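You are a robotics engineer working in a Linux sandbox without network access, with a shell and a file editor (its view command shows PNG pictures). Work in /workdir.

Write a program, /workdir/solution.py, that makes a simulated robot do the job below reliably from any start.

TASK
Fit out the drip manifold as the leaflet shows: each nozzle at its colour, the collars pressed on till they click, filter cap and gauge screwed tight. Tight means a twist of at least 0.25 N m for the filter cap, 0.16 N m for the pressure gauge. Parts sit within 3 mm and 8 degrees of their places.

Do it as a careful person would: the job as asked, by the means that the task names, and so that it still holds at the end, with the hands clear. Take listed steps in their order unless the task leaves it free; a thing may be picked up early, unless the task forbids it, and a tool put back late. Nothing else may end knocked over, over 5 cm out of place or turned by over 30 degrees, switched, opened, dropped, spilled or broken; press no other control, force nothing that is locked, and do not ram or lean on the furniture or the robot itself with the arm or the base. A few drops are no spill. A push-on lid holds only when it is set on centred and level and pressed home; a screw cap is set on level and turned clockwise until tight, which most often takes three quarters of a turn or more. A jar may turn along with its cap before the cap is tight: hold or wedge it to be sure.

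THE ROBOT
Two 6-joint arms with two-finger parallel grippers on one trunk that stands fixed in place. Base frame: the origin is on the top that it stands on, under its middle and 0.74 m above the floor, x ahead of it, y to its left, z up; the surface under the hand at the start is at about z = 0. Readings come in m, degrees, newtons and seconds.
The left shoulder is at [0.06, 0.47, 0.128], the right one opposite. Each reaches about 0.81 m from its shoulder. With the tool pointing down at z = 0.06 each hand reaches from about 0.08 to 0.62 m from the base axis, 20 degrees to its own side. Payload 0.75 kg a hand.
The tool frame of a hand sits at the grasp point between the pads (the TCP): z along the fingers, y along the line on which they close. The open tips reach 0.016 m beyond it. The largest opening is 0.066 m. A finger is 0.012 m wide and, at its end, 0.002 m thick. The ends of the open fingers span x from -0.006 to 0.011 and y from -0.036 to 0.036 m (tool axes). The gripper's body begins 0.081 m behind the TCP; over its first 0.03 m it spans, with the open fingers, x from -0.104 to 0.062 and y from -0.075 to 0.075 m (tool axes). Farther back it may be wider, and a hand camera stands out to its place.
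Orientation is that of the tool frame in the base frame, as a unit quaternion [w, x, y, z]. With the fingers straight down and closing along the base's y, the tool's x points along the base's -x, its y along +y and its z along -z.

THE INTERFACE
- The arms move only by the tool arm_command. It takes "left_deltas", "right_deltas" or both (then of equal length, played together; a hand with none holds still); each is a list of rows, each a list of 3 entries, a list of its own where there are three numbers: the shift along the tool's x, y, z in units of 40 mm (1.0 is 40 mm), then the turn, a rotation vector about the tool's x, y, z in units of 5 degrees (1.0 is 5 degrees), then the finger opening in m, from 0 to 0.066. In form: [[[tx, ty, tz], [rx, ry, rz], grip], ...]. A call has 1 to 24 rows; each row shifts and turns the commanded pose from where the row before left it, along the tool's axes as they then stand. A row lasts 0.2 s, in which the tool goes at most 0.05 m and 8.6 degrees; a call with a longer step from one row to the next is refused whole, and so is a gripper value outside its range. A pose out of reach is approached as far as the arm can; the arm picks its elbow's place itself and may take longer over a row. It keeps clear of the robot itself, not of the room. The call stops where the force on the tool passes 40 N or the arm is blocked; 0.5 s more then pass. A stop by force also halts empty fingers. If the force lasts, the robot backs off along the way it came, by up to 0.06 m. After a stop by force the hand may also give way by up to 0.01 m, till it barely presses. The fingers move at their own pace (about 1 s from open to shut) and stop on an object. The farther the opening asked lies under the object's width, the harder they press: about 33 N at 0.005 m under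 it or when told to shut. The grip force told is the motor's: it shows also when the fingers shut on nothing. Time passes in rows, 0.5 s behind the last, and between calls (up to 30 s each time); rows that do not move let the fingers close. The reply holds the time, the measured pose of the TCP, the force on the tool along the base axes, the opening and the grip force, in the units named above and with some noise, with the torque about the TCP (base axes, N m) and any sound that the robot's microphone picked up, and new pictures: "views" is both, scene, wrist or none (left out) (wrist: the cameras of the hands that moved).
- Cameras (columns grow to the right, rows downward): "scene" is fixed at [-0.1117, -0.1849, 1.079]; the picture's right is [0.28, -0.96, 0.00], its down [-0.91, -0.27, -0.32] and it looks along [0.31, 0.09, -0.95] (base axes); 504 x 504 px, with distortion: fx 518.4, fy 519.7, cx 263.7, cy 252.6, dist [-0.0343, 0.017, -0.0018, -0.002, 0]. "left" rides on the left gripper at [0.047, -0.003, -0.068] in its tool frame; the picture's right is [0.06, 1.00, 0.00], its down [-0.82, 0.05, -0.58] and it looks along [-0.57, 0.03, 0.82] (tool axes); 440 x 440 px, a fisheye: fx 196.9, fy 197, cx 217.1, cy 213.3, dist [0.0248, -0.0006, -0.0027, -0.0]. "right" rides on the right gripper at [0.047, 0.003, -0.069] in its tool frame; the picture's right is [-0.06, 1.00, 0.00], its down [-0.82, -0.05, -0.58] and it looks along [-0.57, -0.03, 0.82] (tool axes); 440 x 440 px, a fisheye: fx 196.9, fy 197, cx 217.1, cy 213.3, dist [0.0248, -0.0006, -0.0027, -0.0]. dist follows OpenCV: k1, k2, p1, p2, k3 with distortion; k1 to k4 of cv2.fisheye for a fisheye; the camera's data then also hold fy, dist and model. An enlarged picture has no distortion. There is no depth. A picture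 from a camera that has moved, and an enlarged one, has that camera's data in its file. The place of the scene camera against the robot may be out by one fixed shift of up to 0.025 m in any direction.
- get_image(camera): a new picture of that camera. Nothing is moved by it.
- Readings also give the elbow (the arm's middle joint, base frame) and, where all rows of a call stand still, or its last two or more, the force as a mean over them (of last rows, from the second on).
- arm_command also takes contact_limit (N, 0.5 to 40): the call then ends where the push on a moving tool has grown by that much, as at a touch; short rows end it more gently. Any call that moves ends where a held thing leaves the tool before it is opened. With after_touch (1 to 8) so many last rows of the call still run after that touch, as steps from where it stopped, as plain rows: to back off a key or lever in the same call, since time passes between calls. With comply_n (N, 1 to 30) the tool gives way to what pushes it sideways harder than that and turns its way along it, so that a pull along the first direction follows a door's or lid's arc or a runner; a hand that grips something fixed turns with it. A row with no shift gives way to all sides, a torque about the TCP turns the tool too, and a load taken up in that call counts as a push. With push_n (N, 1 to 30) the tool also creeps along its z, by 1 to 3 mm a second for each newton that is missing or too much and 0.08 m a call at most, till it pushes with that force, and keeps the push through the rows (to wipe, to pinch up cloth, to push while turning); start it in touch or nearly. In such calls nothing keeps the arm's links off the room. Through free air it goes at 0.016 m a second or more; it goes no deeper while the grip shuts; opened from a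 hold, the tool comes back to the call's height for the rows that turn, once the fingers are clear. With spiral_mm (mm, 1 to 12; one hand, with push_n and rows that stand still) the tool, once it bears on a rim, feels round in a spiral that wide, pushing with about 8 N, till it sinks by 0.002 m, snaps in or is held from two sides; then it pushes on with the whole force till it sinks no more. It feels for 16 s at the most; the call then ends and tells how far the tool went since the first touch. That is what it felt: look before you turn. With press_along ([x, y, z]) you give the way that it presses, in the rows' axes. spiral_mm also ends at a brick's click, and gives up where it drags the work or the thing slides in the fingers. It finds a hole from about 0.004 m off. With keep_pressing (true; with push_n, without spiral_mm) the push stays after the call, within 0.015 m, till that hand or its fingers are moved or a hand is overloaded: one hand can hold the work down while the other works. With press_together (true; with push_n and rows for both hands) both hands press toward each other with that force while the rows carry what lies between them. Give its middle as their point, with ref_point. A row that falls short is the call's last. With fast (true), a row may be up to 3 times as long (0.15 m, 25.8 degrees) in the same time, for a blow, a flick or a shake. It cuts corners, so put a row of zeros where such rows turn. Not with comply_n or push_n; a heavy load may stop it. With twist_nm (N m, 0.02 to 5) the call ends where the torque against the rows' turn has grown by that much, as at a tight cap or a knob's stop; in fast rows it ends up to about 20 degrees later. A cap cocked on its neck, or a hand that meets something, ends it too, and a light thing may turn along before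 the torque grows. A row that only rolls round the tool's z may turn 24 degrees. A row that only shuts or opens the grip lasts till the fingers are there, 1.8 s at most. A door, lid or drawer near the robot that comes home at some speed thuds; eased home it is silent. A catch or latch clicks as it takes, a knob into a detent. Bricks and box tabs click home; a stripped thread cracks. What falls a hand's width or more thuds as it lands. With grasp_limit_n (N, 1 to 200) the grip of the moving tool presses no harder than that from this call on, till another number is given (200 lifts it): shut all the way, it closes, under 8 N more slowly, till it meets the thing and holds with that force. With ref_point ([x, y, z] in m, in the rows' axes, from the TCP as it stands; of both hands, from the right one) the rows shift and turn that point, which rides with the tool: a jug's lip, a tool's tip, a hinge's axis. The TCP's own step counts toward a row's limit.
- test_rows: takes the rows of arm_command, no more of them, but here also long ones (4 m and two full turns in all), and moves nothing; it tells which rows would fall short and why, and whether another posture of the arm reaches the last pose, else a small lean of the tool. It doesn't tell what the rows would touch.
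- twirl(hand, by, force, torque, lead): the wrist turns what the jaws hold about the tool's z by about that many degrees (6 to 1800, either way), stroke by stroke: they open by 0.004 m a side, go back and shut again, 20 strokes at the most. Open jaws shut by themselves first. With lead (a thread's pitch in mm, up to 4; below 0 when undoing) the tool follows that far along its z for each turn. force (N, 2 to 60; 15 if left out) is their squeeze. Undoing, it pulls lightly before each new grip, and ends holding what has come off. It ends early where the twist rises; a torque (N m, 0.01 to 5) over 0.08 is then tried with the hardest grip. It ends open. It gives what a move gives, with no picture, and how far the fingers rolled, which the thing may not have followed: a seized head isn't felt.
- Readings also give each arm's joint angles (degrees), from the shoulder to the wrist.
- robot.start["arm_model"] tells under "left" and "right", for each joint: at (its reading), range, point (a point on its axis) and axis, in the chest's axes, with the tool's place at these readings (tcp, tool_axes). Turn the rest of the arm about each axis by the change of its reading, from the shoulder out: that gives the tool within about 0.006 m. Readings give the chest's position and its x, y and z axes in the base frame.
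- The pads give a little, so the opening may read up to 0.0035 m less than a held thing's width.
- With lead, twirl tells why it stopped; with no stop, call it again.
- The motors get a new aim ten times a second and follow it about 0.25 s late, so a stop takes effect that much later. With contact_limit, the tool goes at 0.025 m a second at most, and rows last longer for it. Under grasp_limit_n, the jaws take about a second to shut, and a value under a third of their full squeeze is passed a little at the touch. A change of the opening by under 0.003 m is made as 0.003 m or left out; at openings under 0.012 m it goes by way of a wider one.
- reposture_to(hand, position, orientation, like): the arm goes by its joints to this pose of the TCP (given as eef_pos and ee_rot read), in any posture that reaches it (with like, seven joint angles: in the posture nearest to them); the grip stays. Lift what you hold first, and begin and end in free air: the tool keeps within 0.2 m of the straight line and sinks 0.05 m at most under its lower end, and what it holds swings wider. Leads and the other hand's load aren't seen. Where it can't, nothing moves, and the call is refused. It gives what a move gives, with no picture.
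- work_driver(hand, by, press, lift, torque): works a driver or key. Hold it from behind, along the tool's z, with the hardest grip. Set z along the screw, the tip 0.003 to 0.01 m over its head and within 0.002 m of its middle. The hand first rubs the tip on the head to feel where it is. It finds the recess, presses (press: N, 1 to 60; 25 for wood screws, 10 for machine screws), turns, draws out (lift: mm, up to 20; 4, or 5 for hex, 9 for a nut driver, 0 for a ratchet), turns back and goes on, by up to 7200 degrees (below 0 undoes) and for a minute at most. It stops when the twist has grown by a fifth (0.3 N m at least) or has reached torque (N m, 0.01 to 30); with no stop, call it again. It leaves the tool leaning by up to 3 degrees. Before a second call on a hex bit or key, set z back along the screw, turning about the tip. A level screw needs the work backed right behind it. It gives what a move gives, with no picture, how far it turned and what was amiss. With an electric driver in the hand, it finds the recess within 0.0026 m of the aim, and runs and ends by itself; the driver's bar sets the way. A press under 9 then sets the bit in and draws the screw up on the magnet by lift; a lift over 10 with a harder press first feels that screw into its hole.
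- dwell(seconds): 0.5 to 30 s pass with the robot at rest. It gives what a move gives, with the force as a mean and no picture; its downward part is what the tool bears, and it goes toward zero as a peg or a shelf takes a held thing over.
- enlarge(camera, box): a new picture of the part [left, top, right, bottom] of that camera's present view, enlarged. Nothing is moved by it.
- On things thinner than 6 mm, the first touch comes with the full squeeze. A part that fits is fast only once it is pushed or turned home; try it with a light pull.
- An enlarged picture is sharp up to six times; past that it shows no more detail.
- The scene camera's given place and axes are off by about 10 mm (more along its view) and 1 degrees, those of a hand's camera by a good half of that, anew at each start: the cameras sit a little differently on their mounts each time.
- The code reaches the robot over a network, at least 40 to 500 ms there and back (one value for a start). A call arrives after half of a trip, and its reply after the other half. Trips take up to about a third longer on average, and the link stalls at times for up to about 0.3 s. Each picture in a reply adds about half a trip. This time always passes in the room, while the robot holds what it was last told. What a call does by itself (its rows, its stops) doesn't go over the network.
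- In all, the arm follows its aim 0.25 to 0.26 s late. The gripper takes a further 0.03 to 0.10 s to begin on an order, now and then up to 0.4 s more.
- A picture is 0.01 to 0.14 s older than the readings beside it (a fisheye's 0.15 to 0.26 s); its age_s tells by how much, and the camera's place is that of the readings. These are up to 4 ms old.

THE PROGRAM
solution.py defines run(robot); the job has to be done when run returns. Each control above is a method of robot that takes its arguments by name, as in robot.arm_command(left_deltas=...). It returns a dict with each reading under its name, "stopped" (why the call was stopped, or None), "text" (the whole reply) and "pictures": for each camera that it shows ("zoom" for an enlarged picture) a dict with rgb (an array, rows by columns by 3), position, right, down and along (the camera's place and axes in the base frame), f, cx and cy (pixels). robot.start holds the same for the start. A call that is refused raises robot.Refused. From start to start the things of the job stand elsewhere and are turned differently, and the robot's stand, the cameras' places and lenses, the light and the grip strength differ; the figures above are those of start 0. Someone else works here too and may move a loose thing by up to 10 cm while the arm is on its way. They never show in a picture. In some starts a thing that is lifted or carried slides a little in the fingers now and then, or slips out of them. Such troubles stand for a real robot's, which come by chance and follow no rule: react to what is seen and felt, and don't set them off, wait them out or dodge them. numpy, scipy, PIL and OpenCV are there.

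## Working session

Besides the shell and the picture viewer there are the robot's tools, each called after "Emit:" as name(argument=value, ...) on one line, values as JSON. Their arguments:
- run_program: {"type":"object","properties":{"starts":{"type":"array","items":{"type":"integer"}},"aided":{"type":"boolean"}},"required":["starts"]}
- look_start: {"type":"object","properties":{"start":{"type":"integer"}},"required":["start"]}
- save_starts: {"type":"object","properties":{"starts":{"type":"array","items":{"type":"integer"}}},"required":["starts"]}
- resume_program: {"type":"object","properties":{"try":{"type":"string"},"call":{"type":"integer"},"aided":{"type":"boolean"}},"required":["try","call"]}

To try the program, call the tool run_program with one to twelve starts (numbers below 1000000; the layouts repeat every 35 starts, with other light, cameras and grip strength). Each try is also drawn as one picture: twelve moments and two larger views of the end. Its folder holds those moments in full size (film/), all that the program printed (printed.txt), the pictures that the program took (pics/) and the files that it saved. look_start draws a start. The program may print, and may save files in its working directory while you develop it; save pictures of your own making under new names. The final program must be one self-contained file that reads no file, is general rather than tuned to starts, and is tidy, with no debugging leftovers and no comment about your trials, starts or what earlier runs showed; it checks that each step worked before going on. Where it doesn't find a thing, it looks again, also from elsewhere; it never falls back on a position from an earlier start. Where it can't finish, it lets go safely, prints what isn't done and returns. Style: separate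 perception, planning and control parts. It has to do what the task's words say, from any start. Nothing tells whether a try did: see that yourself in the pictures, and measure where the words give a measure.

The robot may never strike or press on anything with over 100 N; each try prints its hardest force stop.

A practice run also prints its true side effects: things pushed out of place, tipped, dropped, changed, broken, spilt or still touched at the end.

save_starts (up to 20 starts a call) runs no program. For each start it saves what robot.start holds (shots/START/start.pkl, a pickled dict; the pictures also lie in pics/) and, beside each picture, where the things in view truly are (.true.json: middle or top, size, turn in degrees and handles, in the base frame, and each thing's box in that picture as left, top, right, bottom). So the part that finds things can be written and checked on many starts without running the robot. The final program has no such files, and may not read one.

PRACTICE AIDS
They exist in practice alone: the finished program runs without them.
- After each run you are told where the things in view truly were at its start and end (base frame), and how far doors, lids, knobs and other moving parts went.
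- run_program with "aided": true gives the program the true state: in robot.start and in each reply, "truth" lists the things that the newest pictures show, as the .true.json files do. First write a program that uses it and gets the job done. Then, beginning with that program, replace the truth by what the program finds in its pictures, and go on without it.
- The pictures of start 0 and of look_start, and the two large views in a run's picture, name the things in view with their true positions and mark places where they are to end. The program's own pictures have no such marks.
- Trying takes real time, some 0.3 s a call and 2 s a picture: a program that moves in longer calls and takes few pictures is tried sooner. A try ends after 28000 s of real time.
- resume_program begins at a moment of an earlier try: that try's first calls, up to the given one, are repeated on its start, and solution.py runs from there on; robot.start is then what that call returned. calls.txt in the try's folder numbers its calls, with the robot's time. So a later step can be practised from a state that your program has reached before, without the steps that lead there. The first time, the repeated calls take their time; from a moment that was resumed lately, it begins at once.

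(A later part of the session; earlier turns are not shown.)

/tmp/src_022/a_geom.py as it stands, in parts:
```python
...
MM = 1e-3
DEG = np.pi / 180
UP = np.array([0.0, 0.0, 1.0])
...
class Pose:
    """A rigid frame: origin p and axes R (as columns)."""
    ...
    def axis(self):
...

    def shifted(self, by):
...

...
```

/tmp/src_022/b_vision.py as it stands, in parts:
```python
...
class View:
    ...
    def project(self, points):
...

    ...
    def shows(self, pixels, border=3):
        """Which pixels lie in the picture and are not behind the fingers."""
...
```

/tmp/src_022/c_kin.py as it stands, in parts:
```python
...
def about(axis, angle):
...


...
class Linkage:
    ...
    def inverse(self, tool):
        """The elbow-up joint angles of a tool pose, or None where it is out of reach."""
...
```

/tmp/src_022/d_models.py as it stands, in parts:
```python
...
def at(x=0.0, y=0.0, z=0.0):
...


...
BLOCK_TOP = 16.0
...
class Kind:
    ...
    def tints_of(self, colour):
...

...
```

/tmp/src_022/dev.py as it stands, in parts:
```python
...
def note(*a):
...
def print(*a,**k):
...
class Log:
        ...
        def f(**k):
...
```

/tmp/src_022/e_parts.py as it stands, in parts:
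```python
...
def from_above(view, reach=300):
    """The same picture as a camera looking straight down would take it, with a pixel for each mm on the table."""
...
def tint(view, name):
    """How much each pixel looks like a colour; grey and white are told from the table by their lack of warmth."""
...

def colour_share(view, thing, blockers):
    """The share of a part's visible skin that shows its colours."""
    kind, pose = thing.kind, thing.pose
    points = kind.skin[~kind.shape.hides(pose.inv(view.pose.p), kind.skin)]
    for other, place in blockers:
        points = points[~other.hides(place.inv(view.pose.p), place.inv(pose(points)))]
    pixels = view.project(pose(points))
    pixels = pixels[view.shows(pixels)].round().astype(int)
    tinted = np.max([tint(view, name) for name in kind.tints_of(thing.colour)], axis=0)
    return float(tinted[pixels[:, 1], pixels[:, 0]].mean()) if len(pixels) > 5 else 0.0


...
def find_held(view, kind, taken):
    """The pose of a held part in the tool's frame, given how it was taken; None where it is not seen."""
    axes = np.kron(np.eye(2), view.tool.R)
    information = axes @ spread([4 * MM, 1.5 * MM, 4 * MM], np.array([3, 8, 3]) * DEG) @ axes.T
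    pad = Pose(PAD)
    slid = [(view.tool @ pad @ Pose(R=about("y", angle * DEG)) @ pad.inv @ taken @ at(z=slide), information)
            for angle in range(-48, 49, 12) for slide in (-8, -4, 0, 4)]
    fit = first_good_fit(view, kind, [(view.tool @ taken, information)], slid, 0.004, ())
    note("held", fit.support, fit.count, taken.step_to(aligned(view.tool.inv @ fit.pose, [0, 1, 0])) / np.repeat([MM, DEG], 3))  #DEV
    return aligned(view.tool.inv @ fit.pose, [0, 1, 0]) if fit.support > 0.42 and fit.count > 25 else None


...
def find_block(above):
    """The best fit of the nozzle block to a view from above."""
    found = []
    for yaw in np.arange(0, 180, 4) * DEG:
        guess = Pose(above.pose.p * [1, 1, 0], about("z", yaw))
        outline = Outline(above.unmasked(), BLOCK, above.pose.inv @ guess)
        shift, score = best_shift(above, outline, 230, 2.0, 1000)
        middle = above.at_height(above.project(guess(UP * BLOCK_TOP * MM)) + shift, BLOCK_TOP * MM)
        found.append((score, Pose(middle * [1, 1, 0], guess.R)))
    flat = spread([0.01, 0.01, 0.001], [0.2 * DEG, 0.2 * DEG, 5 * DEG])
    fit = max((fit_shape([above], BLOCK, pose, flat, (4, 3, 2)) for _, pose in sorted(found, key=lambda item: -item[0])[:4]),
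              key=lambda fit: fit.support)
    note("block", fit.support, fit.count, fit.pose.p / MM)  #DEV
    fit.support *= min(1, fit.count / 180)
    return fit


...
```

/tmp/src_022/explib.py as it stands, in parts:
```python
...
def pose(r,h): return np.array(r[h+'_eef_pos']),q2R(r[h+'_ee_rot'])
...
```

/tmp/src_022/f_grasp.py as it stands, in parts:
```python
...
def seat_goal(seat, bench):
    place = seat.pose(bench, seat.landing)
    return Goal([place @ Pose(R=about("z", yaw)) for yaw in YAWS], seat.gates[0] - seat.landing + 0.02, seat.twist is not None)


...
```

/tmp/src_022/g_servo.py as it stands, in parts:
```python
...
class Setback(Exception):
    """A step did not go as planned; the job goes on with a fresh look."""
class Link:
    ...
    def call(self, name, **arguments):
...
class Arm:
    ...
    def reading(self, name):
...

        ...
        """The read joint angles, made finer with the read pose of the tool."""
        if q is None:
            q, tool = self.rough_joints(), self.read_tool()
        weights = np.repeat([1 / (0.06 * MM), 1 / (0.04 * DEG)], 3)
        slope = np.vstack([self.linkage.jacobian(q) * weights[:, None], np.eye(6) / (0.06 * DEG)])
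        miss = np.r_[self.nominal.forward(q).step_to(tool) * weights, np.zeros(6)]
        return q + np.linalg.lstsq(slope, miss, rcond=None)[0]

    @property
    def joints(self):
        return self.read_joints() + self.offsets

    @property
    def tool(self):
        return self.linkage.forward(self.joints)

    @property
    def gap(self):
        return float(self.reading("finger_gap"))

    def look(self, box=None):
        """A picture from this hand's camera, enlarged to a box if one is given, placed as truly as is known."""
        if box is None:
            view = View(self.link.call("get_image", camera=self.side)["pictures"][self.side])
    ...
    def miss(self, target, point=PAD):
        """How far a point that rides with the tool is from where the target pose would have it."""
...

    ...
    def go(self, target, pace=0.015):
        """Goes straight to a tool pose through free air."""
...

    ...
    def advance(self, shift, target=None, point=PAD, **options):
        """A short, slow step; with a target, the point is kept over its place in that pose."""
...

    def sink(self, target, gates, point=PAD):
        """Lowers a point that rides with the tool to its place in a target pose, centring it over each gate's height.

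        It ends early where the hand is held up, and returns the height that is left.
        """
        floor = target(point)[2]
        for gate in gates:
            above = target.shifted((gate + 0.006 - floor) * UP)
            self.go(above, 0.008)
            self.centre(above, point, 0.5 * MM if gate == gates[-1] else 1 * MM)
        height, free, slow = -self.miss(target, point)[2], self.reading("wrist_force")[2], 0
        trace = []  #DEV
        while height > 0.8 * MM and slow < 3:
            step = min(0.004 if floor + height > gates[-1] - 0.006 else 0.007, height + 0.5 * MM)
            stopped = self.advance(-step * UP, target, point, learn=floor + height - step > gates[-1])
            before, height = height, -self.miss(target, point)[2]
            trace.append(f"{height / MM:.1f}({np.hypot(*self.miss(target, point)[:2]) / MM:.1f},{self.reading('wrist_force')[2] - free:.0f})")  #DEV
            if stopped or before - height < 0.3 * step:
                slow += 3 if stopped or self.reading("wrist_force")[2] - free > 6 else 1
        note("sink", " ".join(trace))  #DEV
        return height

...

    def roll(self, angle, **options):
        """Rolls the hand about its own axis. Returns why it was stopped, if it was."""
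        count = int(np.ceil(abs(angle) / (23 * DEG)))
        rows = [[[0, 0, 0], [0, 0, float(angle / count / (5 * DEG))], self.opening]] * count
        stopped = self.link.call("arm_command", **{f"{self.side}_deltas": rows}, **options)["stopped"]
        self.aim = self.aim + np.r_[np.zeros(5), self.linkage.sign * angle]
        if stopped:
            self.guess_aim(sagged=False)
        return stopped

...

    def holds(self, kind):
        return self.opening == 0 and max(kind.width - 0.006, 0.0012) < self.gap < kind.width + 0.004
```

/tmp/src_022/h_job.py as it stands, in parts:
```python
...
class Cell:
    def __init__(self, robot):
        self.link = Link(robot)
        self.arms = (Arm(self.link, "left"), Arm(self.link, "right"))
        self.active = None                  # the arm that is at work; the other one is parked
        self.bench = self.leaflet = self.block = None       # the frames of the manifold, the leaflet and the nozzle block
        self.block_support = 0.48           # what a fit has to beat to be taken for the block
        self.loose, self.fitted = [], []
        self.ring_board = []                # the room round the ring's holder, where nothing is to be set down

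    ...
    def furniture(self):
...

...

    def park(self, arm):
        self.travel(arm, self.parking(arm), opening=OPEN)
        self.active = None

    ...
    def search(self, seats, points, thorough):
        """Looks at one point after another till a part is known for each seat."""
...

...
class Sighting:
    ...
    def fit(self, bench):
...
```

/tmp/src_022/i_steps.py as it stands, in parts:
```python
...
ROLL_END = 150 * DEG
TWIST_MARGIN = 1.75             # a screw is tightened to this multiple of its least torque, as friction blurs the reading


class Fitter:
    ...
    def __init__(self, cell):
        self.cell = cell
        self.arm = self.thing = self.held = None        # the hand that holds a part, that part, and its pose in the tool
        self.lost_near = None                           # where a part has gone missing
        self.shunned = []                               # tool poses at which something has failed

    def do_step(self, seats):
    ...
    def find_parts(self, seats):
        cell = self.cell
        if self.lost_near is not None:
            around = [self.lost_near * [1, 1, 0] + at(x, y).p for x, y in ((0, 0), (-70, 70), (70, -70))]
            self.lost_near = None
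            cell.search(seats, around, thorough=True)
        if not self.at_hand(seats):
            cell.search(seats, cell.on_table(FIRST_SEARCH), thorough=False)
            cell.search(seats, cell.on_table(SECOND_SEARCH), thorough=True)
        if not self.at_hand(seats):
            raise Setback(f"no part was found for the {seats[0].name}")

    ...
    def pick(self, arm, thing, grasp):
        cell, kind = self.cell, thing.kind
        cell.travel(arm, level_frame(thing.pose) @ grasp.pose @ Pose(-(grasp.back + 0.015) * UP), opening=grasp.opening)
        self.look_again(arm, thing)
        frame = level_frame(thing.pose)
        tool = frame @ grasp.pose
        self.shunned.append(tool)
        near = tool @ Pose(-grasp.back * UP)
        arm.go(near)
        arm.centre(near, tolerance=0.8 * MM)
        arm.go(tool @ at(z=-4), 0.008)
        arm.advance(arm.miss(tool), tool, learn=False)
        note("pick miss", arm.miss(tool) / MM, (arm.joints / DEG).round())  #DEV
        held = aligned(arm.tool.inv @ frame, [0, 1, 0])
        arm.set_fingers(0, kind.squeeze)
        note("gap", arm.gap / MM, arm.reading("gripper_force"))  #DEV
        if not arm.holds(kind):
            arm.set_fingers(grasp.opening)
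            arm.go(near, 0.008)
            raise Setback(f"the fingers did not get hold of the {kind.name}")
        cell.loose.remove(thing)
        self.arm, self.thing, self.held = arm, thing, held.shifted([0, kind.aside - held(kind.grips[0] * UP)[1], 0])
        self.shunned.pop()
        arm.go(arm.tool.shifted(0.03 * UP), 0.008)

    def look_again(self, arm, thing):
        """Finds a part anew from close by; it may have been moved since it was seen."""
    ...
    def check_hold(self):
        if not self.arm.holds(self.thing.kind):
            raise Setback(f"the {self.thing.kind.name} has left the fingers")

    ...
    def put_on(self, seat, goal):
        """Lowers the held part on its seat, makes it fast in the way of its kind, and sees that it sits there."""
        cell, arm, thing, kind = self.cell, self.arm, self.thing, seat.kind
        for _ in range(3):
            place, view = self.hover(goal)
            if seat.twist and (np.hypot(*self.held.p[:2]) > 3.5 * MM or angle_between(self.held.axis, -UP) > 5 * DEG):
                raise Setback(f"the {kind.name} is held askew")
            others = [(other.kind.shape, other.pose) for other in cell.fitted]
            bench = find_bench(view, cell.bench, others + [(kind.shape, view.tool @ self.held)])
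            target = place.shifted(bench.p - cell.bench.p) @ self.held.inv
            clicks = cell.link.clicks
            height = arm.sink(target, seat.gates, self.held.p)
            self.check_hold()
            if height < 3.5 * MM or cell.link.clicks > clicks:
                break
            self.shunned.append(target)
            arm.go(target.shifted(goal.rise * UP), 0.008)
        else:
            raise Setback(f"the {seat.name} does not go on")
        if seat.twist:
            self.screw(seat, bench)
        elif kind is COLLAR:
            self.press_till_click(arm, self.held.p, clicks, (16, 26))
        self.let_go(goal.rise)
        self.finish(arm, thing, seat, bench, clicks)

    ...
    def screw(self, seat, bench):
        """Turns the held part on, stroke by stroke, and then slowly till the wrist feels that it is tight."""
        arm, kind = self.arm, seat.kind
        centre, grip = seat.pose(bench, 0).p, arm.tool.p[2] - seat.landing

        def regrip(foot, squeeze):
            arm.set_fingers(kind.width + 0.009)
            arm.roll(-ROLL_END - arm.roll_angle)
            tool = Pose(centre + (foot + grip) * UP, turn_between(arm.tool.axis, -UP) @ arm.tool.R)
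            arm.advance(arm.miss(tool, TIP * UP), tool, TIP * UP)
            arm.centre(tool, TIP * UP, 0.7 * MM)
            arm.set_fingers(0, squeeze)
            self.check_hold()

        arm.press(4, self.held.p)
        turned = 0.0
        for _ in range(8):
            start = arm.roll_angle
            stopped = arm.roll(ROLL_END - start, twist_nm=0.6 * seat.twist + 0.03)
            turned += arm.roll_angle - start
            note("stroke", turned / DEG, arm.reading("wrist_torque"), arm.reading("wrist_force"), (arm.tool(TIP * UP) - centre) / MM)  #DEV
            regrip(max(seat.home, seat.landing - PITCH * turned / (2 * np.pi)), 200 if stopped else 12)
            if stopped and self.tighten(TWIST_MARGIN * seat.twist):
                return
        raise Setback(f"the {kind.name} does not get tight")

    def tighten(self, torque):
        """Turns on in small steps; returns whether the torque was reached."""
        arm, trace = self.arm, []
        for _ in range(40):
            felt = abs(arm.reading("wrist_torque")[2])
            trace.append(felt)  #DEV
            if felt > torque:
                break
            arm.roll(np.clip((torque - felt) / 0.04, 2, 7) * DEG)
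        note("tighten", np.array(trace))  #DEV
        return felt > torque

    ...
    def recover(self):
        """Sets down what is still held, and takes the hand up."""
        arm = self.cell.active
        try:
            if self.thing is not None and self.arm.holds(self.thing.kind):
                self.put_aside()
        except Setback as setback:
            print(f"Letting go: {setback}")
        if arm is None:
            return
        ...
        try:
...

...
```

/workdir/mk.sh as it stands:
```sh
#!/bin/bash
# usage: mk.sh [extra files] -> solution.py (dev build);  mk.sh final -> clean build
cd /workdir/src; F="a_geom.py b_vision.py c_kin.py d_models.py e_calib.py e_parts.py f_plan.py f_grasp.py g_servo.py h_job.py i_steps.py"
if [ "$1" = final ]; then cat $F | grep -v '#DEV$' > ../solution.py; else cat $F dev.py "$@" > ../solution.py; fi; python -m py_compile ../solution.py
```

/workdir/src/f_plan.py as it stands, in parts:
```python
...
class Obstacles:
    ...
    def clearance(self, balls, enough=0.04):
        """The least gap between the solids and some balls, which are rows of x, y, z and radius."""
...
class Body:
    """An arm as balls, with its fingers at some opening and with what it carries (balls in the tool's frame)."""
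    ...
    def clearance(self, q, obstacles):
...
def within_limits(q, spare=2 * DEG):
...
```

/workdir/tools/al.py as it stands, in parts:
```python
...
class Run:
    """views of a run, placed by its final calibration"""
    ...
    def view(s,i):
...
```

```bash
cd /workdir && cat > tools/sub.py <<'E'
def sub(f,a,b,n=1):
    p='/workdir/src/'+f; s=open(p).read(); assert s.count(a)>=1,(f,a); assert n!=1 or s.count(a)==1,(f,a,s.count(a)); open(p,'w').write(s.replace(a,b))
E
python - <<'E'
exec(open('/workdir/tools/sub.py').read())
# slides
sub('g_servo.py','''    def holds(self, kind):
        return self.opening == 0 and max(kind.width - 0.006, 0.0012) < self.gap < kind.width + 0.004
''','''    @property
    def holding(self):
        return self.opening == 0 and self.gap > 1.2 * MM

    def grips(self, kind):
        """Whether the fingers have shut on something as wide as a part is where it is meant to be held."""
        return self.holding and -0.006 < self.gap - kind.width < 0.004
''')
sub('i_steps.py','if not arm.holds(kind):','if not arm.grips(kind):')
sub('i_steps.py','if not self.arm.holds(self.thing.kind):','if not self.arm.holding:')
sub('i_steps.py','if self.thing is not None and self.arm.holds(self.thing.kind):','if self.thing is not None and self.arm.holding:')
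sub('e_parts.py','''    slid = [(view.tool @ pad @ Pose(R=about("y", angle * DEG)) @ pad.inv @ taken @ at(z=slide), information)
            for angle in range(-48, 49, 12) for slide in (-8, -4, 0, 4)]
''','''    hanging = np.clip(np.arctan2(*(view.tool.R.T @ UP)[[0, 2]] * -1) - np.arctan2(*taken.axis[[0, 2]] * -1), -1.6, 1.6)
    slid = [(view.tool @ pad @ Pose(R=about("y", angle * DEG)) @ pad.inv @ taken @ at(z=slide), information)
            for angle in range(-48, 49, 12) for slide in range(4, -25, -4) if slide > -0.5 * kind.height / MM - 5]
''')
sub('e_parts.py','''    hanging = np.clip(np.arctan2(*(view.tool.R.T @ UP)[[0, 2]] * -1) - np.arctan2(*taken.axis[[0, 2]] * -1), -1.6, 1.6)
''','')
sub('f_grasp.py','seat.gates[0] - seat.landing + 0.02,','seat.gates[0] - seat.landing + 0.026,')
sub('i_steps.py','''            self.lost_near = None
            cell.search(seats, around, thorough=True)
''','''            cell.search(seats, around, thorough=True)
            self.lost_near = None
''')
# pick
sub('i_steps.py','''        arm.advance(arm.miss(tool), tool, learn=False)
        note("pick miss", arm.miss(tool) / MM, (arm.joints / DEG).round())  #DEV
''','''        for _ in range(3):
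            if np.linalg.norm(arm.miss(tool)) > 1.5 * MM:
                arm.advance(arm.miss(tool), tool, learn=False)
        note("pick miss", arm.miss(tool) / MM, (arm.joints / DEG).round())  #DEV
        if np.linalg.norm(arm.miss(tool)) > 4 * MM:
            arm.go(near, 0.008)
            raise Setback(f"the fingers do not get round the {kind.name}")
''')
# recover
sub('i_steps.py','''        try:
            arm.go(arm.tool.shifted(0.03 * UP), 0.008)
        except Setback as setback:''','''        try:
            self.cell.lift(arm)
        except Setback as setback:''')
sub('i_steps.py','''        arm.go(arm.tool.shifted(0.03 * UP), 0.008)
        for rest in kind.stopovers:''','''        self.cell.lift(arm)
        for rest in kind.stopovers:''')
sub('h_job.py','''    def park(self, arm):''','''    def lift(self, arm):
        """Takes a hand a little way straight up, unless that would bring the arm against the furniture."""
        above = arm.tool.shifted(0.03 * UP)
        joints = arm.linkage.inverse(above)
        if within_limits(joints) and Body(arm.linkage, arm.gap).clearance(joints, Obstacles(self.furniture())) > 0:
            arm.go(above, 0.008)

    def park(self, arm):''')
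E
grep -n "block" runs/022_start*/trace.txt | cut -c1-120 | head -40; cat tools/q6.py | head -30
```

```text
runs/022_start2/trace.txt:3:[61] block 0.23 200 [331.71 -60.89   0.03]
runs/022_start2/trace.txt:11:[70] block 0.35 183 [ 337.71 -374.01    0.22]
runs/022_start2/trace.txt:20:[80] block 0.47 145 [ 340.01 -368.73    0.17]
runs/022_start2/trace.txt:23:[85] block 0.49 135 [ 340.62 -372.7     0.09]
runs/022_start2/trace.txt:25:[88] block 0.29 187 [350.92 265.88  -0.24]
runs/022_start2/trace.txt:27:[92] block 0.17 200 [418.39 150.91   0.04]
runs/022_start2/trace.txt:30:[94] survey 16 missing [] grrygy block False leaflet True
runs/022_start2/trace.txt:122:[365] !! None stopped in row 5 (right hand): the arm was blocked (upper arm on something o
runs/022_start2/trace.txt:123:[365] >> Trying again: stopped in row 5 (right hand): the arm was blocked (upper arm on so
runs/022_start3/trace.txt:3:[61] block 0.49 74 [ 336.21 -350.94   -0.  ]
runs/022_start3/trace.txt:8:[67] block 0.45 200 [ 337.83 -349.68    0.28]
runs/022_start3/trace.txt:18:[78] block 0.48 194 [ 338.29 -351.3     0.13]
runs/022_start3/trace.txt:20:[81] block 0.45 159 [ 336.83 -349.36    0.06]
runs/022_start3/trace.txt:22:[85] block 0.23 200 [181.64 123.32  -0.04]
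runs/022_start3/trace.txt:25:[90] block 0.31 200 [424.28 -49.91   0.16]
runs/022_start3/trace.txt:27:[93] block 0.35 200 [261.7  529.67   0.11]
runs/022_start3/trace.txt:29:[96] block 0.20 200 [367.43 446.95  -0.08]
runs/022_start3/trace.txt:31:[97] survey 16 missing [] grrygy block False leaflet True
exec(open('al.py').read())
ims=[]
for s in (1,7,14,16):
    R=Run(f'021_start{s}'); F=[i for i,p in enumerate(R.pics) if p['call']>=R.extra['survey'] and not p['zoom']]
    V=[R.view(i) for i in F]; t=time.time(); L=find_leaflet([V[4],V[2],V[6]],R.bench); t1=time.time()
    A=[from_above(v) for v in V]; B=find_block(A[-2:],R.bench)
    print(s,'leaflet',R.bench.inv(L.pose.p)*1e3,turn_vector(L.pose.R)/DEG,round(L.support,2),'block',B.pose.p*1e3,turn_vector(B.pose.R)[2]/DEG,round(B.support,2),B.count,round(t1-t,1),round(time.time()-t1,1))
    ims.append(show(V[4],[(leaflet_shape(297),L.pose)]))
    T={(t['name'],tuple(t['centre'])):t for c,t in R.extra['close']}; off=R.bench.p-([.312,-.091,0] if s!=16 else R.bench.p); hits={k:[] for k in T}; false={}
    for a in A[:4]+A[5:]:
        for k in KINDS:
            for col in k.tints[:1] if k is not NOZZLE else k.tints:
                for st,px in spots(a,k,col):
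                    m=[key for key,t in T.items() if t['name'] in (k.name,col+' nozzle'*(k is NOZZLE)) and np.linalg.norm(a.project(np.array(t['centre'])+off)-px)<22]
                    if m: hits[m[0]].append(round(float(st),1))
                    elif np.linalg.norm(px-300)<230: false[k.name]=false.get(k.name,0)+1
    print('  ',' | '.join(f"{k[0].split()[-1][:4]} {sorted(v)[::-1][:3]}" for k,v in hits.items()),false)
    if s==7: ex=[A[2].rgb,(np.dstack([tint(A[2],'white'),tint(A[2],'grey'),tint(A[2],'orange')])*255*~A[2].hidden[...,None]).astype(np.uint8),A[7].rgb,(np.dstack([tint(A[7],'red')+tint(A[7],'yellow'),tint(A[7],'grey'),tint(A[7],'green')])*255*~A[7].hidden[...,None]).astype(np.uint8)]
save('../v/a.png',grid([cv2.resize(i,(400,400),interpolation=cv2.INTER_AREA) for i in ims+ex],4))
```

```bash
cd /workdir/tools && cat > u2.py <<'E'
exec(open('al.py').read())
note=lambda *a:None
ims=[]
for r in ('022_start2','022_start3','021_start1','021_start7','021_start14','021_start16'):
    R=Run(r); first=R.extra.get('survey',58); F=[i for i,p in enumerate(R.pics) if first<=p['call']<(100 if r[2]=='2' else 1e4) and not p['zoom'] and p['hand']!='scene'][:8]
    out=[]
    for i in F:
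        a=from_above(R.view(i)); f=find_block(a)
        px=a.project(f.pose(np.array([(x,y,BLOCK_TOP) for x in range(-55,56,10) for y in range(-40,41,10)])*MM)); px=px[a.shows(px)].round().astype(int)
        g=tint(a,'grey')[px[:,1],px[:,0]].mean() if len(px) else 0
        out.append(f'({f.pose.p[0]*1e3:.0f},{f.pose.p[1]*1e3:.0f}) s{f.support:.2f} n{f.count} g{g:.2f}')
    print(r,' | '.join(out))
E
python u2.py
```

```text
022_start2 (332,-61) s0.23 n200 g0.57 | (338,-374) s0.35 n183 g0.88 | (340,-369) s0.38 n145 g0.88 | (341,-373) s0.37 n135 g0.83 | (351,266) s0.29 n187 g0.08 | (418,151) s0.17 n200 g0.14
022_start3 (336,-351) s0.20 n74 g0.63 | (338,-350) s0.45 n200 g0.89 | (338,-351) s0.48 n194 g0.88 | (337,-349) s0.40 n159 g0.86 | (182,123) s0.23 n200 g0.00 | (424,-50) s0.31 n200 g0.22 | (262,530) s0.35 n200 g0.00 | (367,447) s0.20 n200 g0.08
021_start1 (293,154) s0.27 n200 g0.39 | (439,292) s0.29 n200 g0.76 | (403,146) s0.25 n200 g0.09 | (293,167) s0.28 n200 g0.42 | (293,114) s0.21 n200 g0.50 | (234,-356) s0.50 n200 g0.85 | (232,-360) s0.27 n200 g0.82 | (598,-325) s0.20 n150 g0.12
021_start7 (308,177) s0.30 n200 g0.31 | (496,538) s0.35 n200 g0.00 | (374,50) s0.33 n176 g0.01 | (335,219) s0.25 n200 g0.44 | (325,185) s0.20 n200 g0.66 | (317,-346) s0.81 n200 g0.94 | (316,-351) s0.54 n180 g0.94 | (316,-352) s0.86 n167 g0.96
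021_start14 (311,171) s0.26 n200 g0.33 | (407,158) s0.27 n200 g0.19 | (556,27) s0.25 n200 g0.81 | (375,328) s0.27 n195 g0.66 | (304,-37) s0.26 n200 g0.44 | (318,-352) s0.88 n200 g0.94 | (319,-355) s0.52 n154 g0.93 | (318,-355) s0.70 n157 g0.94
021_start16 (251,101) s0.27 n200 g0.39 | (585,192) s0.34 n200 g0.04 | (363,96) s0.30 n200 g0.00 | (240,114) s0.28 n167 g0.22 | (251,61) s0.18 n200 g0.49 | (247,-413) s0.47 n175 g0.74 | (248,-421) s0.59 n199 g0.77 | (248,-422) s0.62 n200 g0.77
```

```bash
cd /workdir && python - <<'E'
exec(open('/workdir/tools/sub.py').read())
sub('e_parts.py','''    note("block", fit.support, fit.count, fit.pose.p / MM)  #DEV
    fit.support *= min(1, fit.count / 180)
    return fit
''','''    pixels = above.project(fit.pose(np.array([(x, y, BLOCK_TOP) for x in range(-55, 56, 10) for y in range(-40, 41, 10)]) * MM))
    fit.support *= min(1, fit.count / 180) * tinted_share(above, pixels, ["grey"])
    note("block", fit.support, fit.count, fit.pose.p / MM)  #DEV
    return fit
''')
sub('e_parts.py','''    pixels = view.project(pose(points))
    pixels = pixels[view.shows(pixels)].round().astype(int)
    tinted = np.max([tint(view, name) for name in kind.tints_of(thing.colour)], axis=0)
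    return float(tinted[pixels[:, 1], pixels[:, 0]].mean()) if len(pixels) > 5 else 0.0
''','''    return tinted_share(view, view.project(pose(points)), kind.tints_of(thing.colour))
''')
sub('e_parts.py','''def colour_share(view, thing, blockers):''','''def tinted_share(view, pixels, colours):
    pixels = pixels[view.shows(pixels)].round().astype(int)
    tinted = np.max([tint(view, name) for name in colours], axis=0)
    return float(tinted[pixels[:, 1], pixels[:, 0]].mean()) if len(pixels) > 5 else 0.0


def colour_share(view, thing, blockers):''')
sub('h_job.py','self.block_support = 0.48 ','self.block_support = 0.27 ')
# screwing
sub('i_steps.py','''            stopped = arm.roll(ROLL_END - start, twist_nm=0.6 * seat.twist + 0.03)
''','''            stopped = arm.roll(ROLL_END - start, (23 if turned < 750 * DEG else 8) * DEG, twist_nm=0.6 * seat.twist + 0.03)
''')
sub('i_steps.py','self.tighten(TWIST_MARGIN * seat.twist)','self.tighten(1.5 * seat.twist + WRIST_FRICTION)')
sub('i_steps.py','''TWIST_MARGIN = 1.75             # a screw is tightened to this multiple of its least torque, as friction blurs the reading
''','''WRIST_FRICTION = 0.08           # the part of the torque reading, in N m, that may never arrive at the fingers
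''')
sub('i_steps.py','''        arm, trace = self.arm, []
        for _ in range(40):
            felt = abs(arm.reading("wrist_torque")[2])
            trace.append(felt)  #DEV
            if felt > torque:
                break
            arm.roll(np.clip((torque - felt) / 0.04, 2, 7) * DEG)
''','''        trace = []  #DEV
        for _ in range(40):
            felt = abs(self.arm.reading("wrist_torque")[2])
            trace.append(felt)  #DEV
            if felt > torque:
                break
            self.arm.roll(np.clip((torque - felt) / 0.06, 1.5, 5) * DEG)
''')
sub('g_servo.py','''    def roll(self, angle, **options):
        """Rolls the hand about its own axis. Returns why it was stopped, if it was."""
        count = int(np.ceil(abs(angle) / (23 * DEG)))
        rows = [[[0, 0, 0], [0, 0, float(angle / count / (5 * DEG))], self.opening]] * count
        stopped = self.link.call("arm_command", **{f"{self.side}_deltas": rows}, **options)["stopped"]
        self.aim = self.aim + np.r_[np.zeros(5), self.linkage.sign * angle]
''','''    def roll(self, angle, pace=23 * DEG, **options):
        """Rolls the hand about its own axis, by at most pace a row. Returns why it was stopped, if it was."""
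        count = int(abs(angle) / pace) + 1
        row = [[0, 0, 0], [0, 0, float(angle / count / (5 * DEG))], self.opening]
        for first in range(0, count, 24):
            stopped = self.link.call("arm_command", **{f"{self.side}_deltas": [row] * min(24, count - first)}, **options)["stopped"]
            if stopped:
                break
        self.aim = self.aim + np.r_[np.zeros(5), self.linkage.sign * angle]
''')
E
grep -h "stroke\|tighten" runs/022_start*/trace.txt | cut -c1-150; sed -n 1,400p src/b_vision.py
```

```text
[163] stroke 278.25 [ 0.17 -0.06  0.07] [ 1.3 -1.4 -8.4] [  1.71   0.16 110.1 ]
[169] stroke 575.97 [ 0.04 -0.05  0.04] [ 3.5 -2.6 -2.8] [  0.88   0.14 107.08]
[179] stroke 872.32 [ 0.   -0.05  0.03] [ 1.5 -2.   0.1] [  0.16   0.3  106.17]
[185] stroke 1099.14 [-0.14 -0.33 -0.11] [-2.4  6.9 -0.3] [  7.14   8.43 104.02]
[197] tighten [0.06 0.11 0.34 0.51]
[225] stroke 290.70 [-0.27  0.23  0.06] [ 0.6 -1.9 -1.6] [ 0.21  0.35 91.98]
[233] stroke 591.04 [-0.14  0.05  0.06] [ 1.7 -1.5 -0.9] [ 0.73  0.22 90.29]
[240] stroke 890.73 [-0.12  0.05  0.06] [-1.2  1.2  0.2] [ 0.69  0.1  88.03]
[248] stroke 1133.50 [ 0.17  0.04 -0.19] [ 0.1 -1.4  1.3] [-0.08 -0.62 88.14]
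[256] tighten [0.03 0.19 0.25 0.3 ]
[166] stroke 279.85 [ 0.24 -0.07  0.04] [ 1.8 -1.1 -6.1] [  1.     0.44 121.19]
[174] stroke 579.49 [-0.02  0.    0.02] [ 2.1 -2.9 -1.4] [  1.49   0.42 120.46]
[185] stroke 877.83 [-0.02 -0.02  0.06] [ 2.1 -1.4 -2.5] [  1.26   0.58 116.76]
[191] stroke 1088.89 [ 0.    0.04 -0.04] [-1.3  3.3  6.3] [  1.73   2.71 114.35]
[201] tighten [0.01 0.07 0.33 0.54]
[227] stroke 256.23 [ 0.21 -0.07  0.01] [ 2.2 -3.2 -5.6] [ 1.24  0.16 90.51]
[233] stroke 554.17 [ 0.17 -0.06  0.  ] [ 1.  -2.6  0.3] [ 1.05  0.25 88.31]
[239] stroke 853.22 [ 0.09 -0.04  0.06] [ 0.4 -1.3 -0.1] [ 0.76  0.46 84.42]
[245] stroke 1080.99 [-0.01  0.   -0.25] [-0.2 -0.7  0.6] [-0.33 -0.15 86.18]
[256] tighten [0.09 0.3 ]

# ----------------------------------------------------------------------------
# Perception: cameras, shapes and the fitting of shapes to pictures
# ----------------------------------------------------------------------------

class View:
    """One picture with its lens; pose is the camera's frame."""

    def __init__(self, picture):
        u, _, vt = np.linalg.svd(np.array([picture["right"], picture["down"], picture["along"]], float).T)
        self.pose = Pose(picture["position"], u @ vt)
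        self.rgb = np.asarray(picture["rgb"])
        self.focal = np.array([picture["f"], picture.get("fy", picture["f"])], float)
        self.centre = np.array([picture["cx"], picture["cy"]], float)
        self.model = picture.get("model")
        self.k = np.array(picture.get("dist", [0] * 5), float)
        self.smooth = cv2.GaussianBlur(self.rgb.astype(np.float32), (0, 0), 0.7)
        self.hsv = cv2.cvtColor(self.smooth / 255, cv2.COLOR_RGB2HSV)
        self.hidden = np.zeros(self.rgb.shape[:2], bool)
        self.told = self.joints = self.tool = self.gap = None       # the state of the hand that carried the camera
        self._grain = {}

    def forget(self):
        """Drops what was worked out with the present mask."""
        self._grain = {}

    def pixels(self, points):
        """Pixels of points that are given in the camera's frame."""
        x, y, z = np.moveaxis(np.asarray(points, float), -1, 0)
        k = self.k
        if self.model == "fisheye":
            r = np.hypot(x, y) + 1e-12
            t = np.arctan2(r, z)
            scale = t * self._bend(t * t) / r
            a, b = x * scale, y * scale
        else:
            z = np.maximum(z, 1e-3)
            a, b = x / z, y / z
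            if self.model:
                r2 = np.minimum(a * a + b * b, 2.0)
                scale = 1 + r2 * (k[0] + r2 * (k[1] + r2 * k[4]))
                a, b = (a * scale + 2 * k[2] * a * b + k[3] * (r2 + 2 * a * a),
                        b * scale + k[2] * (r2 + 2 * b * b) + 2 * k[3] * a * b)
        return np.stack([a, b], -1) * self.focal + self.centre

    def _bend(self, t2):
        k = self.k
        return 1 + t2 * (k[0] + t2 * (k[1] + t2 * (k[2] + t2 * k[3])))

    def rays(self, pixels):
        """Unit directions, in the camera's frame, of pixels."""
        flat = (np.asarray(pixels, float) - self.centre) / self.focal
        if self.model == "fisheye":
            r = np.linalg.norm(flat, axis=-1, keepdims=True) + 1e-12
            t = r
            for _ in range(6):
                t = r / self._bend(t * t)
            return np.concatenate([flat * np.sin(t) / r, np.cos(t)], -1)
        ray = np.concatenate([flat, np.ones_like(flat[..., :1])], -1)
        for _ in range(5 if self.model else 0):
            ray[..., :2] += flat - (self.pixels(ray) - self.centre) / self.focal
        return unit(ray)

    def project(self, points):
        return self.pixels(self.pose.inv(points))

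    def at_height(self, pixels, height):
        """Where the rays of pixels meet a level plane; those that never do end far away."""
        rays = self.rays(pixels) @ self.pose.R.T
        return self.pose.p + rays * (height - self.pose.p[2]) / np.minimum(rays[..., 2:], -0.02)

    def scale_at(self, point):
        """Pixels a metre, across the line of sight, at a point."""
        ahead = self.pose.inv(point)
        across = turn_between(UP, ahead).T[:2] * 1e-4
        return np.sqrt(abs(np.linalg.det(self.pixels(ahead + across) - self.pixels(ahead)))) / 1e-4

    def placed(self, pose):
        """The same picture with its camera at another pose."""
        other = copy.copy(self)
        other.pose = pose
        return other

    def unmasked(self):
        """The same picture with the fingers counted in."""
        other = copy.copy(self)
        other.hidden = np.zeros_like(self.hidden)
        other.forget()
        return other

    def shows(self, pixels, border=3):
        """Which pixels lie in the picture and are not behind the fingers."""
        height, width = self.hidden.shape
        u, v = pixels[..., 0], pixels[..., 1]
        inside = (u >= border) & (v >= border) & (u < width - border) & (v < height - border)
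        if self.model == "fisheye":
            inside &= np.linalg.norm(pixels - self.centre, axis=-1) < 0.5 * width
        return inside & ~self.hidden[np.clip(v, 0, height - 1).astype(int), np.clip(u, 0, width - 1).astype(int)]

    def colours(self, pixels):
        flat = np.asarray(pixels, np.float32).reshape(-1, pixels.shape[-2], 2)
        found = cv2.remap(self.smooth, flat[..., 0], flat[..., 1], cv2.INTER_LINEAR, borderMode=cv2.BORDER_REPLICATE)
        return found.reshape(pixels.shape[:-1] + (3,))

    def grain(self, blur):
        """Cosine and sine of twice the edges' direction, fading out where there is no edge."""
        if blur not in self._grain:
            level = cv2.GaussianBlur(self.smooth.mean(-1), (0, 0), 3) + 25
            gx = cv2.Sobel(self.smooth, cv2.CV_32F, 1, 0) / 8
            gy = cv2.Sobel(self.smooth, cv2.CV_32F, 0, 1) / 8
            xx, xy, yy = (gx * gx).sum(-1), (gx * gy).sum(-1), (gy * gy).sum(-1)
            norm = xx + yy + (0.045 * level) ** 2
            field = np.dstack([(xx - yy) / norm, 2 * xy / norm]) * ~self.hidden[..., None]
            self._grain[blur] = cv2.GaussianBlur(field.astype(np.float32), (0, 0), blur)
        return self._grain[blur]


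class Lathe:
    """A solid of revolution. Its profile, (radius, height) in mm, runs upward on the outside."""

    def __init__(self, profile, rims=None, walls=None, pose=Pose(), around=48):
        self.profile = np.array(profile, float) * MM
        self.pose = pose
        count = len(self.profile)
        rises = np.diff(self.profile[:, 1]) > 0
        self.rims = [i for i in range(count) if self.profile[i, 0] > 0] if rims is None else rims
        self.walls = [i for i in range(count - 1) if rises[i]] if walls is None else walls
        self.shares = [(np.arange(n) + 0.5) / n for n in
                       (int(np.clip(np.ptp(self.profile[i:i + 2, 1]) / (1.5 * MM), 1, 16)) for i in self.walls)]
        angles = (np.arange(around) + 0.5) * 2 * np.pi / around
        self.circle = np.c_[np.cos(angles), np.sin(angles), 0 * angles]

    def edges(self, eye):
        """Points and tangents of the rims and of the outline seen from eye, and which of them exist."""
        eye = self.pose.inv(eye)
        points = [self.circle * self.profile[i, 0] + UP * self.profile[i, 1] for i in self.rims]
        tangents = [np.cross(UP, self.circle)] * len(self.rims)
        exists = [np.ones(len(self.circle), bool)] * len(self.rims)
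        for i, share in zip(self.walls, self.shares):
            (r0, z0), (r1, z1) = self.profile[i:i + 2]
            cosine = (r0 - (r1 - r0) / (z1 - z0) * (z0 - eye[2])) / (np.hypot(eye[0], eye[1]) + 1e-9)
            for side in (-1, 1):
                angle = np.arctan2(eye[1], eye[0]) + side * np.arccos(np.clip(cosine, -1, 1))
                out = np.array([np.cos(angle), np.sin(angle), 0])
                along = out * (r1 - r0) + UP * (z1 - z0)
                points.append(out * r0 + UP * z0 + share[:, None] * along)
                tangents.append(np.tile(unit(along), (len(share), 1)))
                exists.append(np.full(len(share), abs(cosine) < 1))
        if not points:
            return np.zeros((0, 3)), np.zeros((0, 3)), np.zeros(0, bool)
        return self.pose(np.vstack(points)), np.vstack(tangents) @ self.pose.R.T, np.concatenate(exists)

    def hides(self, eye, points, slack=0.4 * MM):
        """Which points lie behind this solid."""
        start = self.pose.inv(points)
        way = self.pose.inv(eye) - start
        length = np.linalg.norm(way, axis=1, keepdims=True)
        way = way / length
        (r0, z0), (r1, z1) = self.profile[:-1].T, self.profile[1:].T
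        r0, r1 = r0 - 0.02 * MM, r1 - 0.02 * MM
        flat = np.abs(z1 - z0) < 1e-9
        pz, wz = start[:, 2:], way[:, 2:] + 1e-12
        a = (way[:, :2] ** 2).sum(1, keepdims=True)
        b = (way[:, :2] * start[:, :2]).sum(1, keepdims=True)
        c = (start[:, :2] ** 2).sum(1, keepdims=True)
        t = (z0 - pz) / wz
        radius = np.sqrt(np.abs(a * t * t + 2 * b * t + c))
        hit = flat & (t > slack) & (t < length) & (radius >= np.minimum(r0, r1)) & (radius <= np.maximum(r0, r1))
        slope = (r1 - r0) / np.where(flat, 1, z1 - z0)
        base, rate = r0 + slope * (pz - z0), slope * wz
        qa, qb, qc = a - rate ** 2 + 1e-12, b - base * rate, c - base ** 2
        square = qb * qb - qa * qc
        for side in (-1, 1):
            t = (-qb + side * np.sqrt(np.abs(square))) / qa
            z = pz + t * wz
            hit |= (~flat & (square > 0) & (t > slack) & (t < length)
                    & (z >= np.minimum(z0, z1)) & (z <= np.maximum(z0, z1)))
        return hit.any(1)


class Lines:
    """Straight edges, each a pair of points in mm."""

    def __init__(self, pairs, spacing=3.0):
        points, tangents = [], []
        for a, b in np.array(pairs, float):
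            count = max(2, int(round(np.linalg.norm(b - a) / spacing)))
            points.append((a + (np.arange(count)[:, None] + 0.5) / count * (b - a)) * MM)
            tangents.append(np.tile(unit(b - a), (count, 1)))
        self.points, self.tangents = np.vstack(points), np.vstack(tangents)

    def edges(self, eye):
        return self.points, self.tangents, np.ones(len(self.points), bool)

    def hides(self, eye, points):
        return np.zeros(len(points), bool)


class Shape:
    """A rigid thing made of Lathe and Lines pieces."""

    def __init__(self, *pieces):
        self.pieces = pieces

    def edges(self, eye):
        return [np.concatenate(part) for part in zip(*(piece.edges(eye) for piece in self.pieces))]

    def hides(self, eye, points):
        return np.any([piece.hides(eye, points) for piece in self.pieces], 0)


class Outline:
    """The edges of a shape that a view shows, or only those of its silhouette; pose is the shape's frame in the camera's."""

    def __init__(self, view, shape, pose, blockers=(), silhouette=False):
        eye = pose.inv.p
        points, tangents, keep = shape.edges(eye)
        ahead = pose(points)
        keep = keep & view.shows(view.pixels(ahead)) & (ahead[:, 2] > 0.01)
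        keep[keep] = ~shape.hides(eye, points[keep])
        for other, place in blockers:
            keep[keep] = ~other.hides(place.inv.p, place.inv(ahead[keep]))
        if silhouette:
            sight = points[keep] - eye
            beside = 0.25 * MM * unit(np.cross(sight, tangents[keep]))
            keep[keep] = ~(shape.hides(eye, eye + 3 * (sight + beside)) & shape.hides(eye, eye + 3 * (sight - beside)))
        self.keep, self.points = keep, points[keep]
        self.pixels = view.pixels(ahead[keep])
        along = unit(view.pixels(pose(self.points + 1e-4 * tangents[keep])) - self.pixels)
        self.normals = along[:, ::-1] * [1, -1]


def edge_offsets(view, outline, reach):
    """For each outline point: how far along its normal the picture's edge lies, and how clear that edge is."""
    steps = np.arange(-np.ceil(reach) - 2, np.ceil(reach) + 2.1, 0.5)
    line = outline.pixels[:, None] + steps[None, :, None] * outline.normals[:, None]
    side = outline.normals[:, None, ::-1] * [1.2, -1.2]
    left, middle, right = view.colours(line + side), view.colours(line), view.colours(line - side)
    colour = (left + middle + right) / 3
    level = colour.mean(-1)[:, 1:-1] + 25
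    across = np.linalg.norm(colour[:, 2:] - colour[:, :-2], axis=-1)
    lengthwise = np.linalg.norm(left - right, axis=-1)[:, 1:-1] / 2.4
    before, here, after = across[:, :-2], across[:, 1:-1], across[:, 2:]
    strength = (np.maximum(across - 1.5 * lengthwise, 0) / level)[:, 1:-1]
    at = steps[2:-2]
    merit = (np.sqrt(np.minimum(strength, 0.25)) * np.exp(-0.5 * (at / (0.6 * reach)) ** 2)
             * ((here > before) & (here >= after)) * view.shows(line[:, 2:-2], 1))
    best = (np.arange(len(merit)), merit.argmax(1))
    fine = 0.25 * (after[best] - before[best]) / (2 * here[best] - before[best] - after[best] + 1e-6)
    clear = np.clip((strength[best] - 0.008) / 0.035, 0, 1) * (merit[best] > 0)
    return at[best[1]] + np.clip(fine, -0.5, 0.5), clear


def best_shift(view, outline, reach, blur=1.5, sigma=None):
    """The shift of an outline, in pixels, that lays it best on the picture's edges, and its score."""
    reach = int(np.ceil(reach))
    field = cv2.copyMakeBorder(view.grain(blur), reach, reach, reach, reach, cv2.BORDER_CONSTANT)
    spots = np.round(outline.pixels).astype(int)
    low, high = spots.min(0), spots.max(0)
    stamp = np.zeros((high[1] - low[1] + 1, high[0] - low[0] + 1, 2), np.float32)
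    nx, ny = outline.normals.T
    np.add.at(stamp, (spots[:, 1] - low[1], spots[:, 0] - low[0]), np.c_[nx * nx - ny * ny, 2 * nx * ny])
    window = field[low[1]:high[1] + 2 * reach + 1, low[0]:high[0] + 2 * reach + 1]
    score = cv2.matchTemplate(window, stamp, cv2.TM_CCORR) / len(spots)
    grid = np.arange(-reach, reach + 1.0)
    favour = np.exp(-0.5 * (grid[:, None] ** 2 + grid ** 2) / (sigma or 2 * reach) ** 2)
    row, column = np.unravel_index((score * favour).argmax(), score.shape)
    return np.array([grid[column], grid[row]]), float(score[row, column])


class Fit:
    """A fitted pose, its covariance (shift, turn), and the share of the outline that found an edge."""

    def __init__(self, pose, covariance, support, count):
        self.pose, self.covariance, self.support, self.count = pose, covariance, support, count


def fit_shape(views, shape, start, information, reaches=(8, 5, 3, 2, 1.5), blockers=(), prior=None, inner=99):
    """Fits a shape's pose to the edges in some views, looking for them within each reach, in pixels, in turn.

    Blockers are (shape, pose) pairs that may hide it. Edges within its silhouette count from the reach inner down.
    """
    pose, prior, normal, support, count = start, prior or start, information, 0.0, 0
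    for reach in reaches:
        found = []
        for view in views:
            back = view.pose.inv
            outline = Outline(view, shape, back @ pose, [(other, back @ place) for other, place in blockers], reach > inner)
            if len(outline.points) > 5:
                offset, clear = edge_offsets(view, outline, reach)
                found.append((view, back, outline, outline.pixels + offset[:, None] * outline.normals, clear))
        if not found:
            return Fit(pose, np.linalg.inv(information), 0.0, 0)
        for _ in range(3):
            slopes, misses = [], []
            for view, back, outline, target, _ in found:
                points = pose(outline.points)
                pixels = view.pixels(back(points))
                push = np.stack([((view.pixels(back(points + 1e-5 * e)) - pixels) * outline.normals).sum(1) / 1e-5
                                 for e in np.eye(3)], 1)
                slopes.append(np.c_[push, np.cross(points - pose.p, push)])
                misses.append(((target - pixels) * outline.normals).sum(1))
            slope, miss = np.vstack(slopes), np.concatenate(misses)
            clear = np.concatenate([item[-1] for item in found])
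            scale = max(0.3 * reach, 0.45)
            weight = clear / (1 + (miss / scale) ** 2) ** 2 / (scale ** 2 * max(4.0, len(miss) / 40))
            normal = slope.T @ (weight[:, None] * slope) + information
            pose = pose.nudged(np.linalg.solve(normal, slope.T @ (weight * miss) + information @ pose.step_to(prior)))
        support, count = float(np.mean((np.abs(miss) < 0.9) * np.minimum(2 * clear, 1))), len(miss)
    return Fit(pose, np.linalg.inv(normal), support, count)


def spread(shift, tilt):
    """Information matrix of a pose from its standard deviations, one or three for each part."""
    return np.diag(1 / np.r_[np.broadcast_to(shift, 3), np.broadcast_to(tilt, 3)] ** 2)
```

```bash
cd /workdir && ./mk.sh
```

```text
(no output)
```

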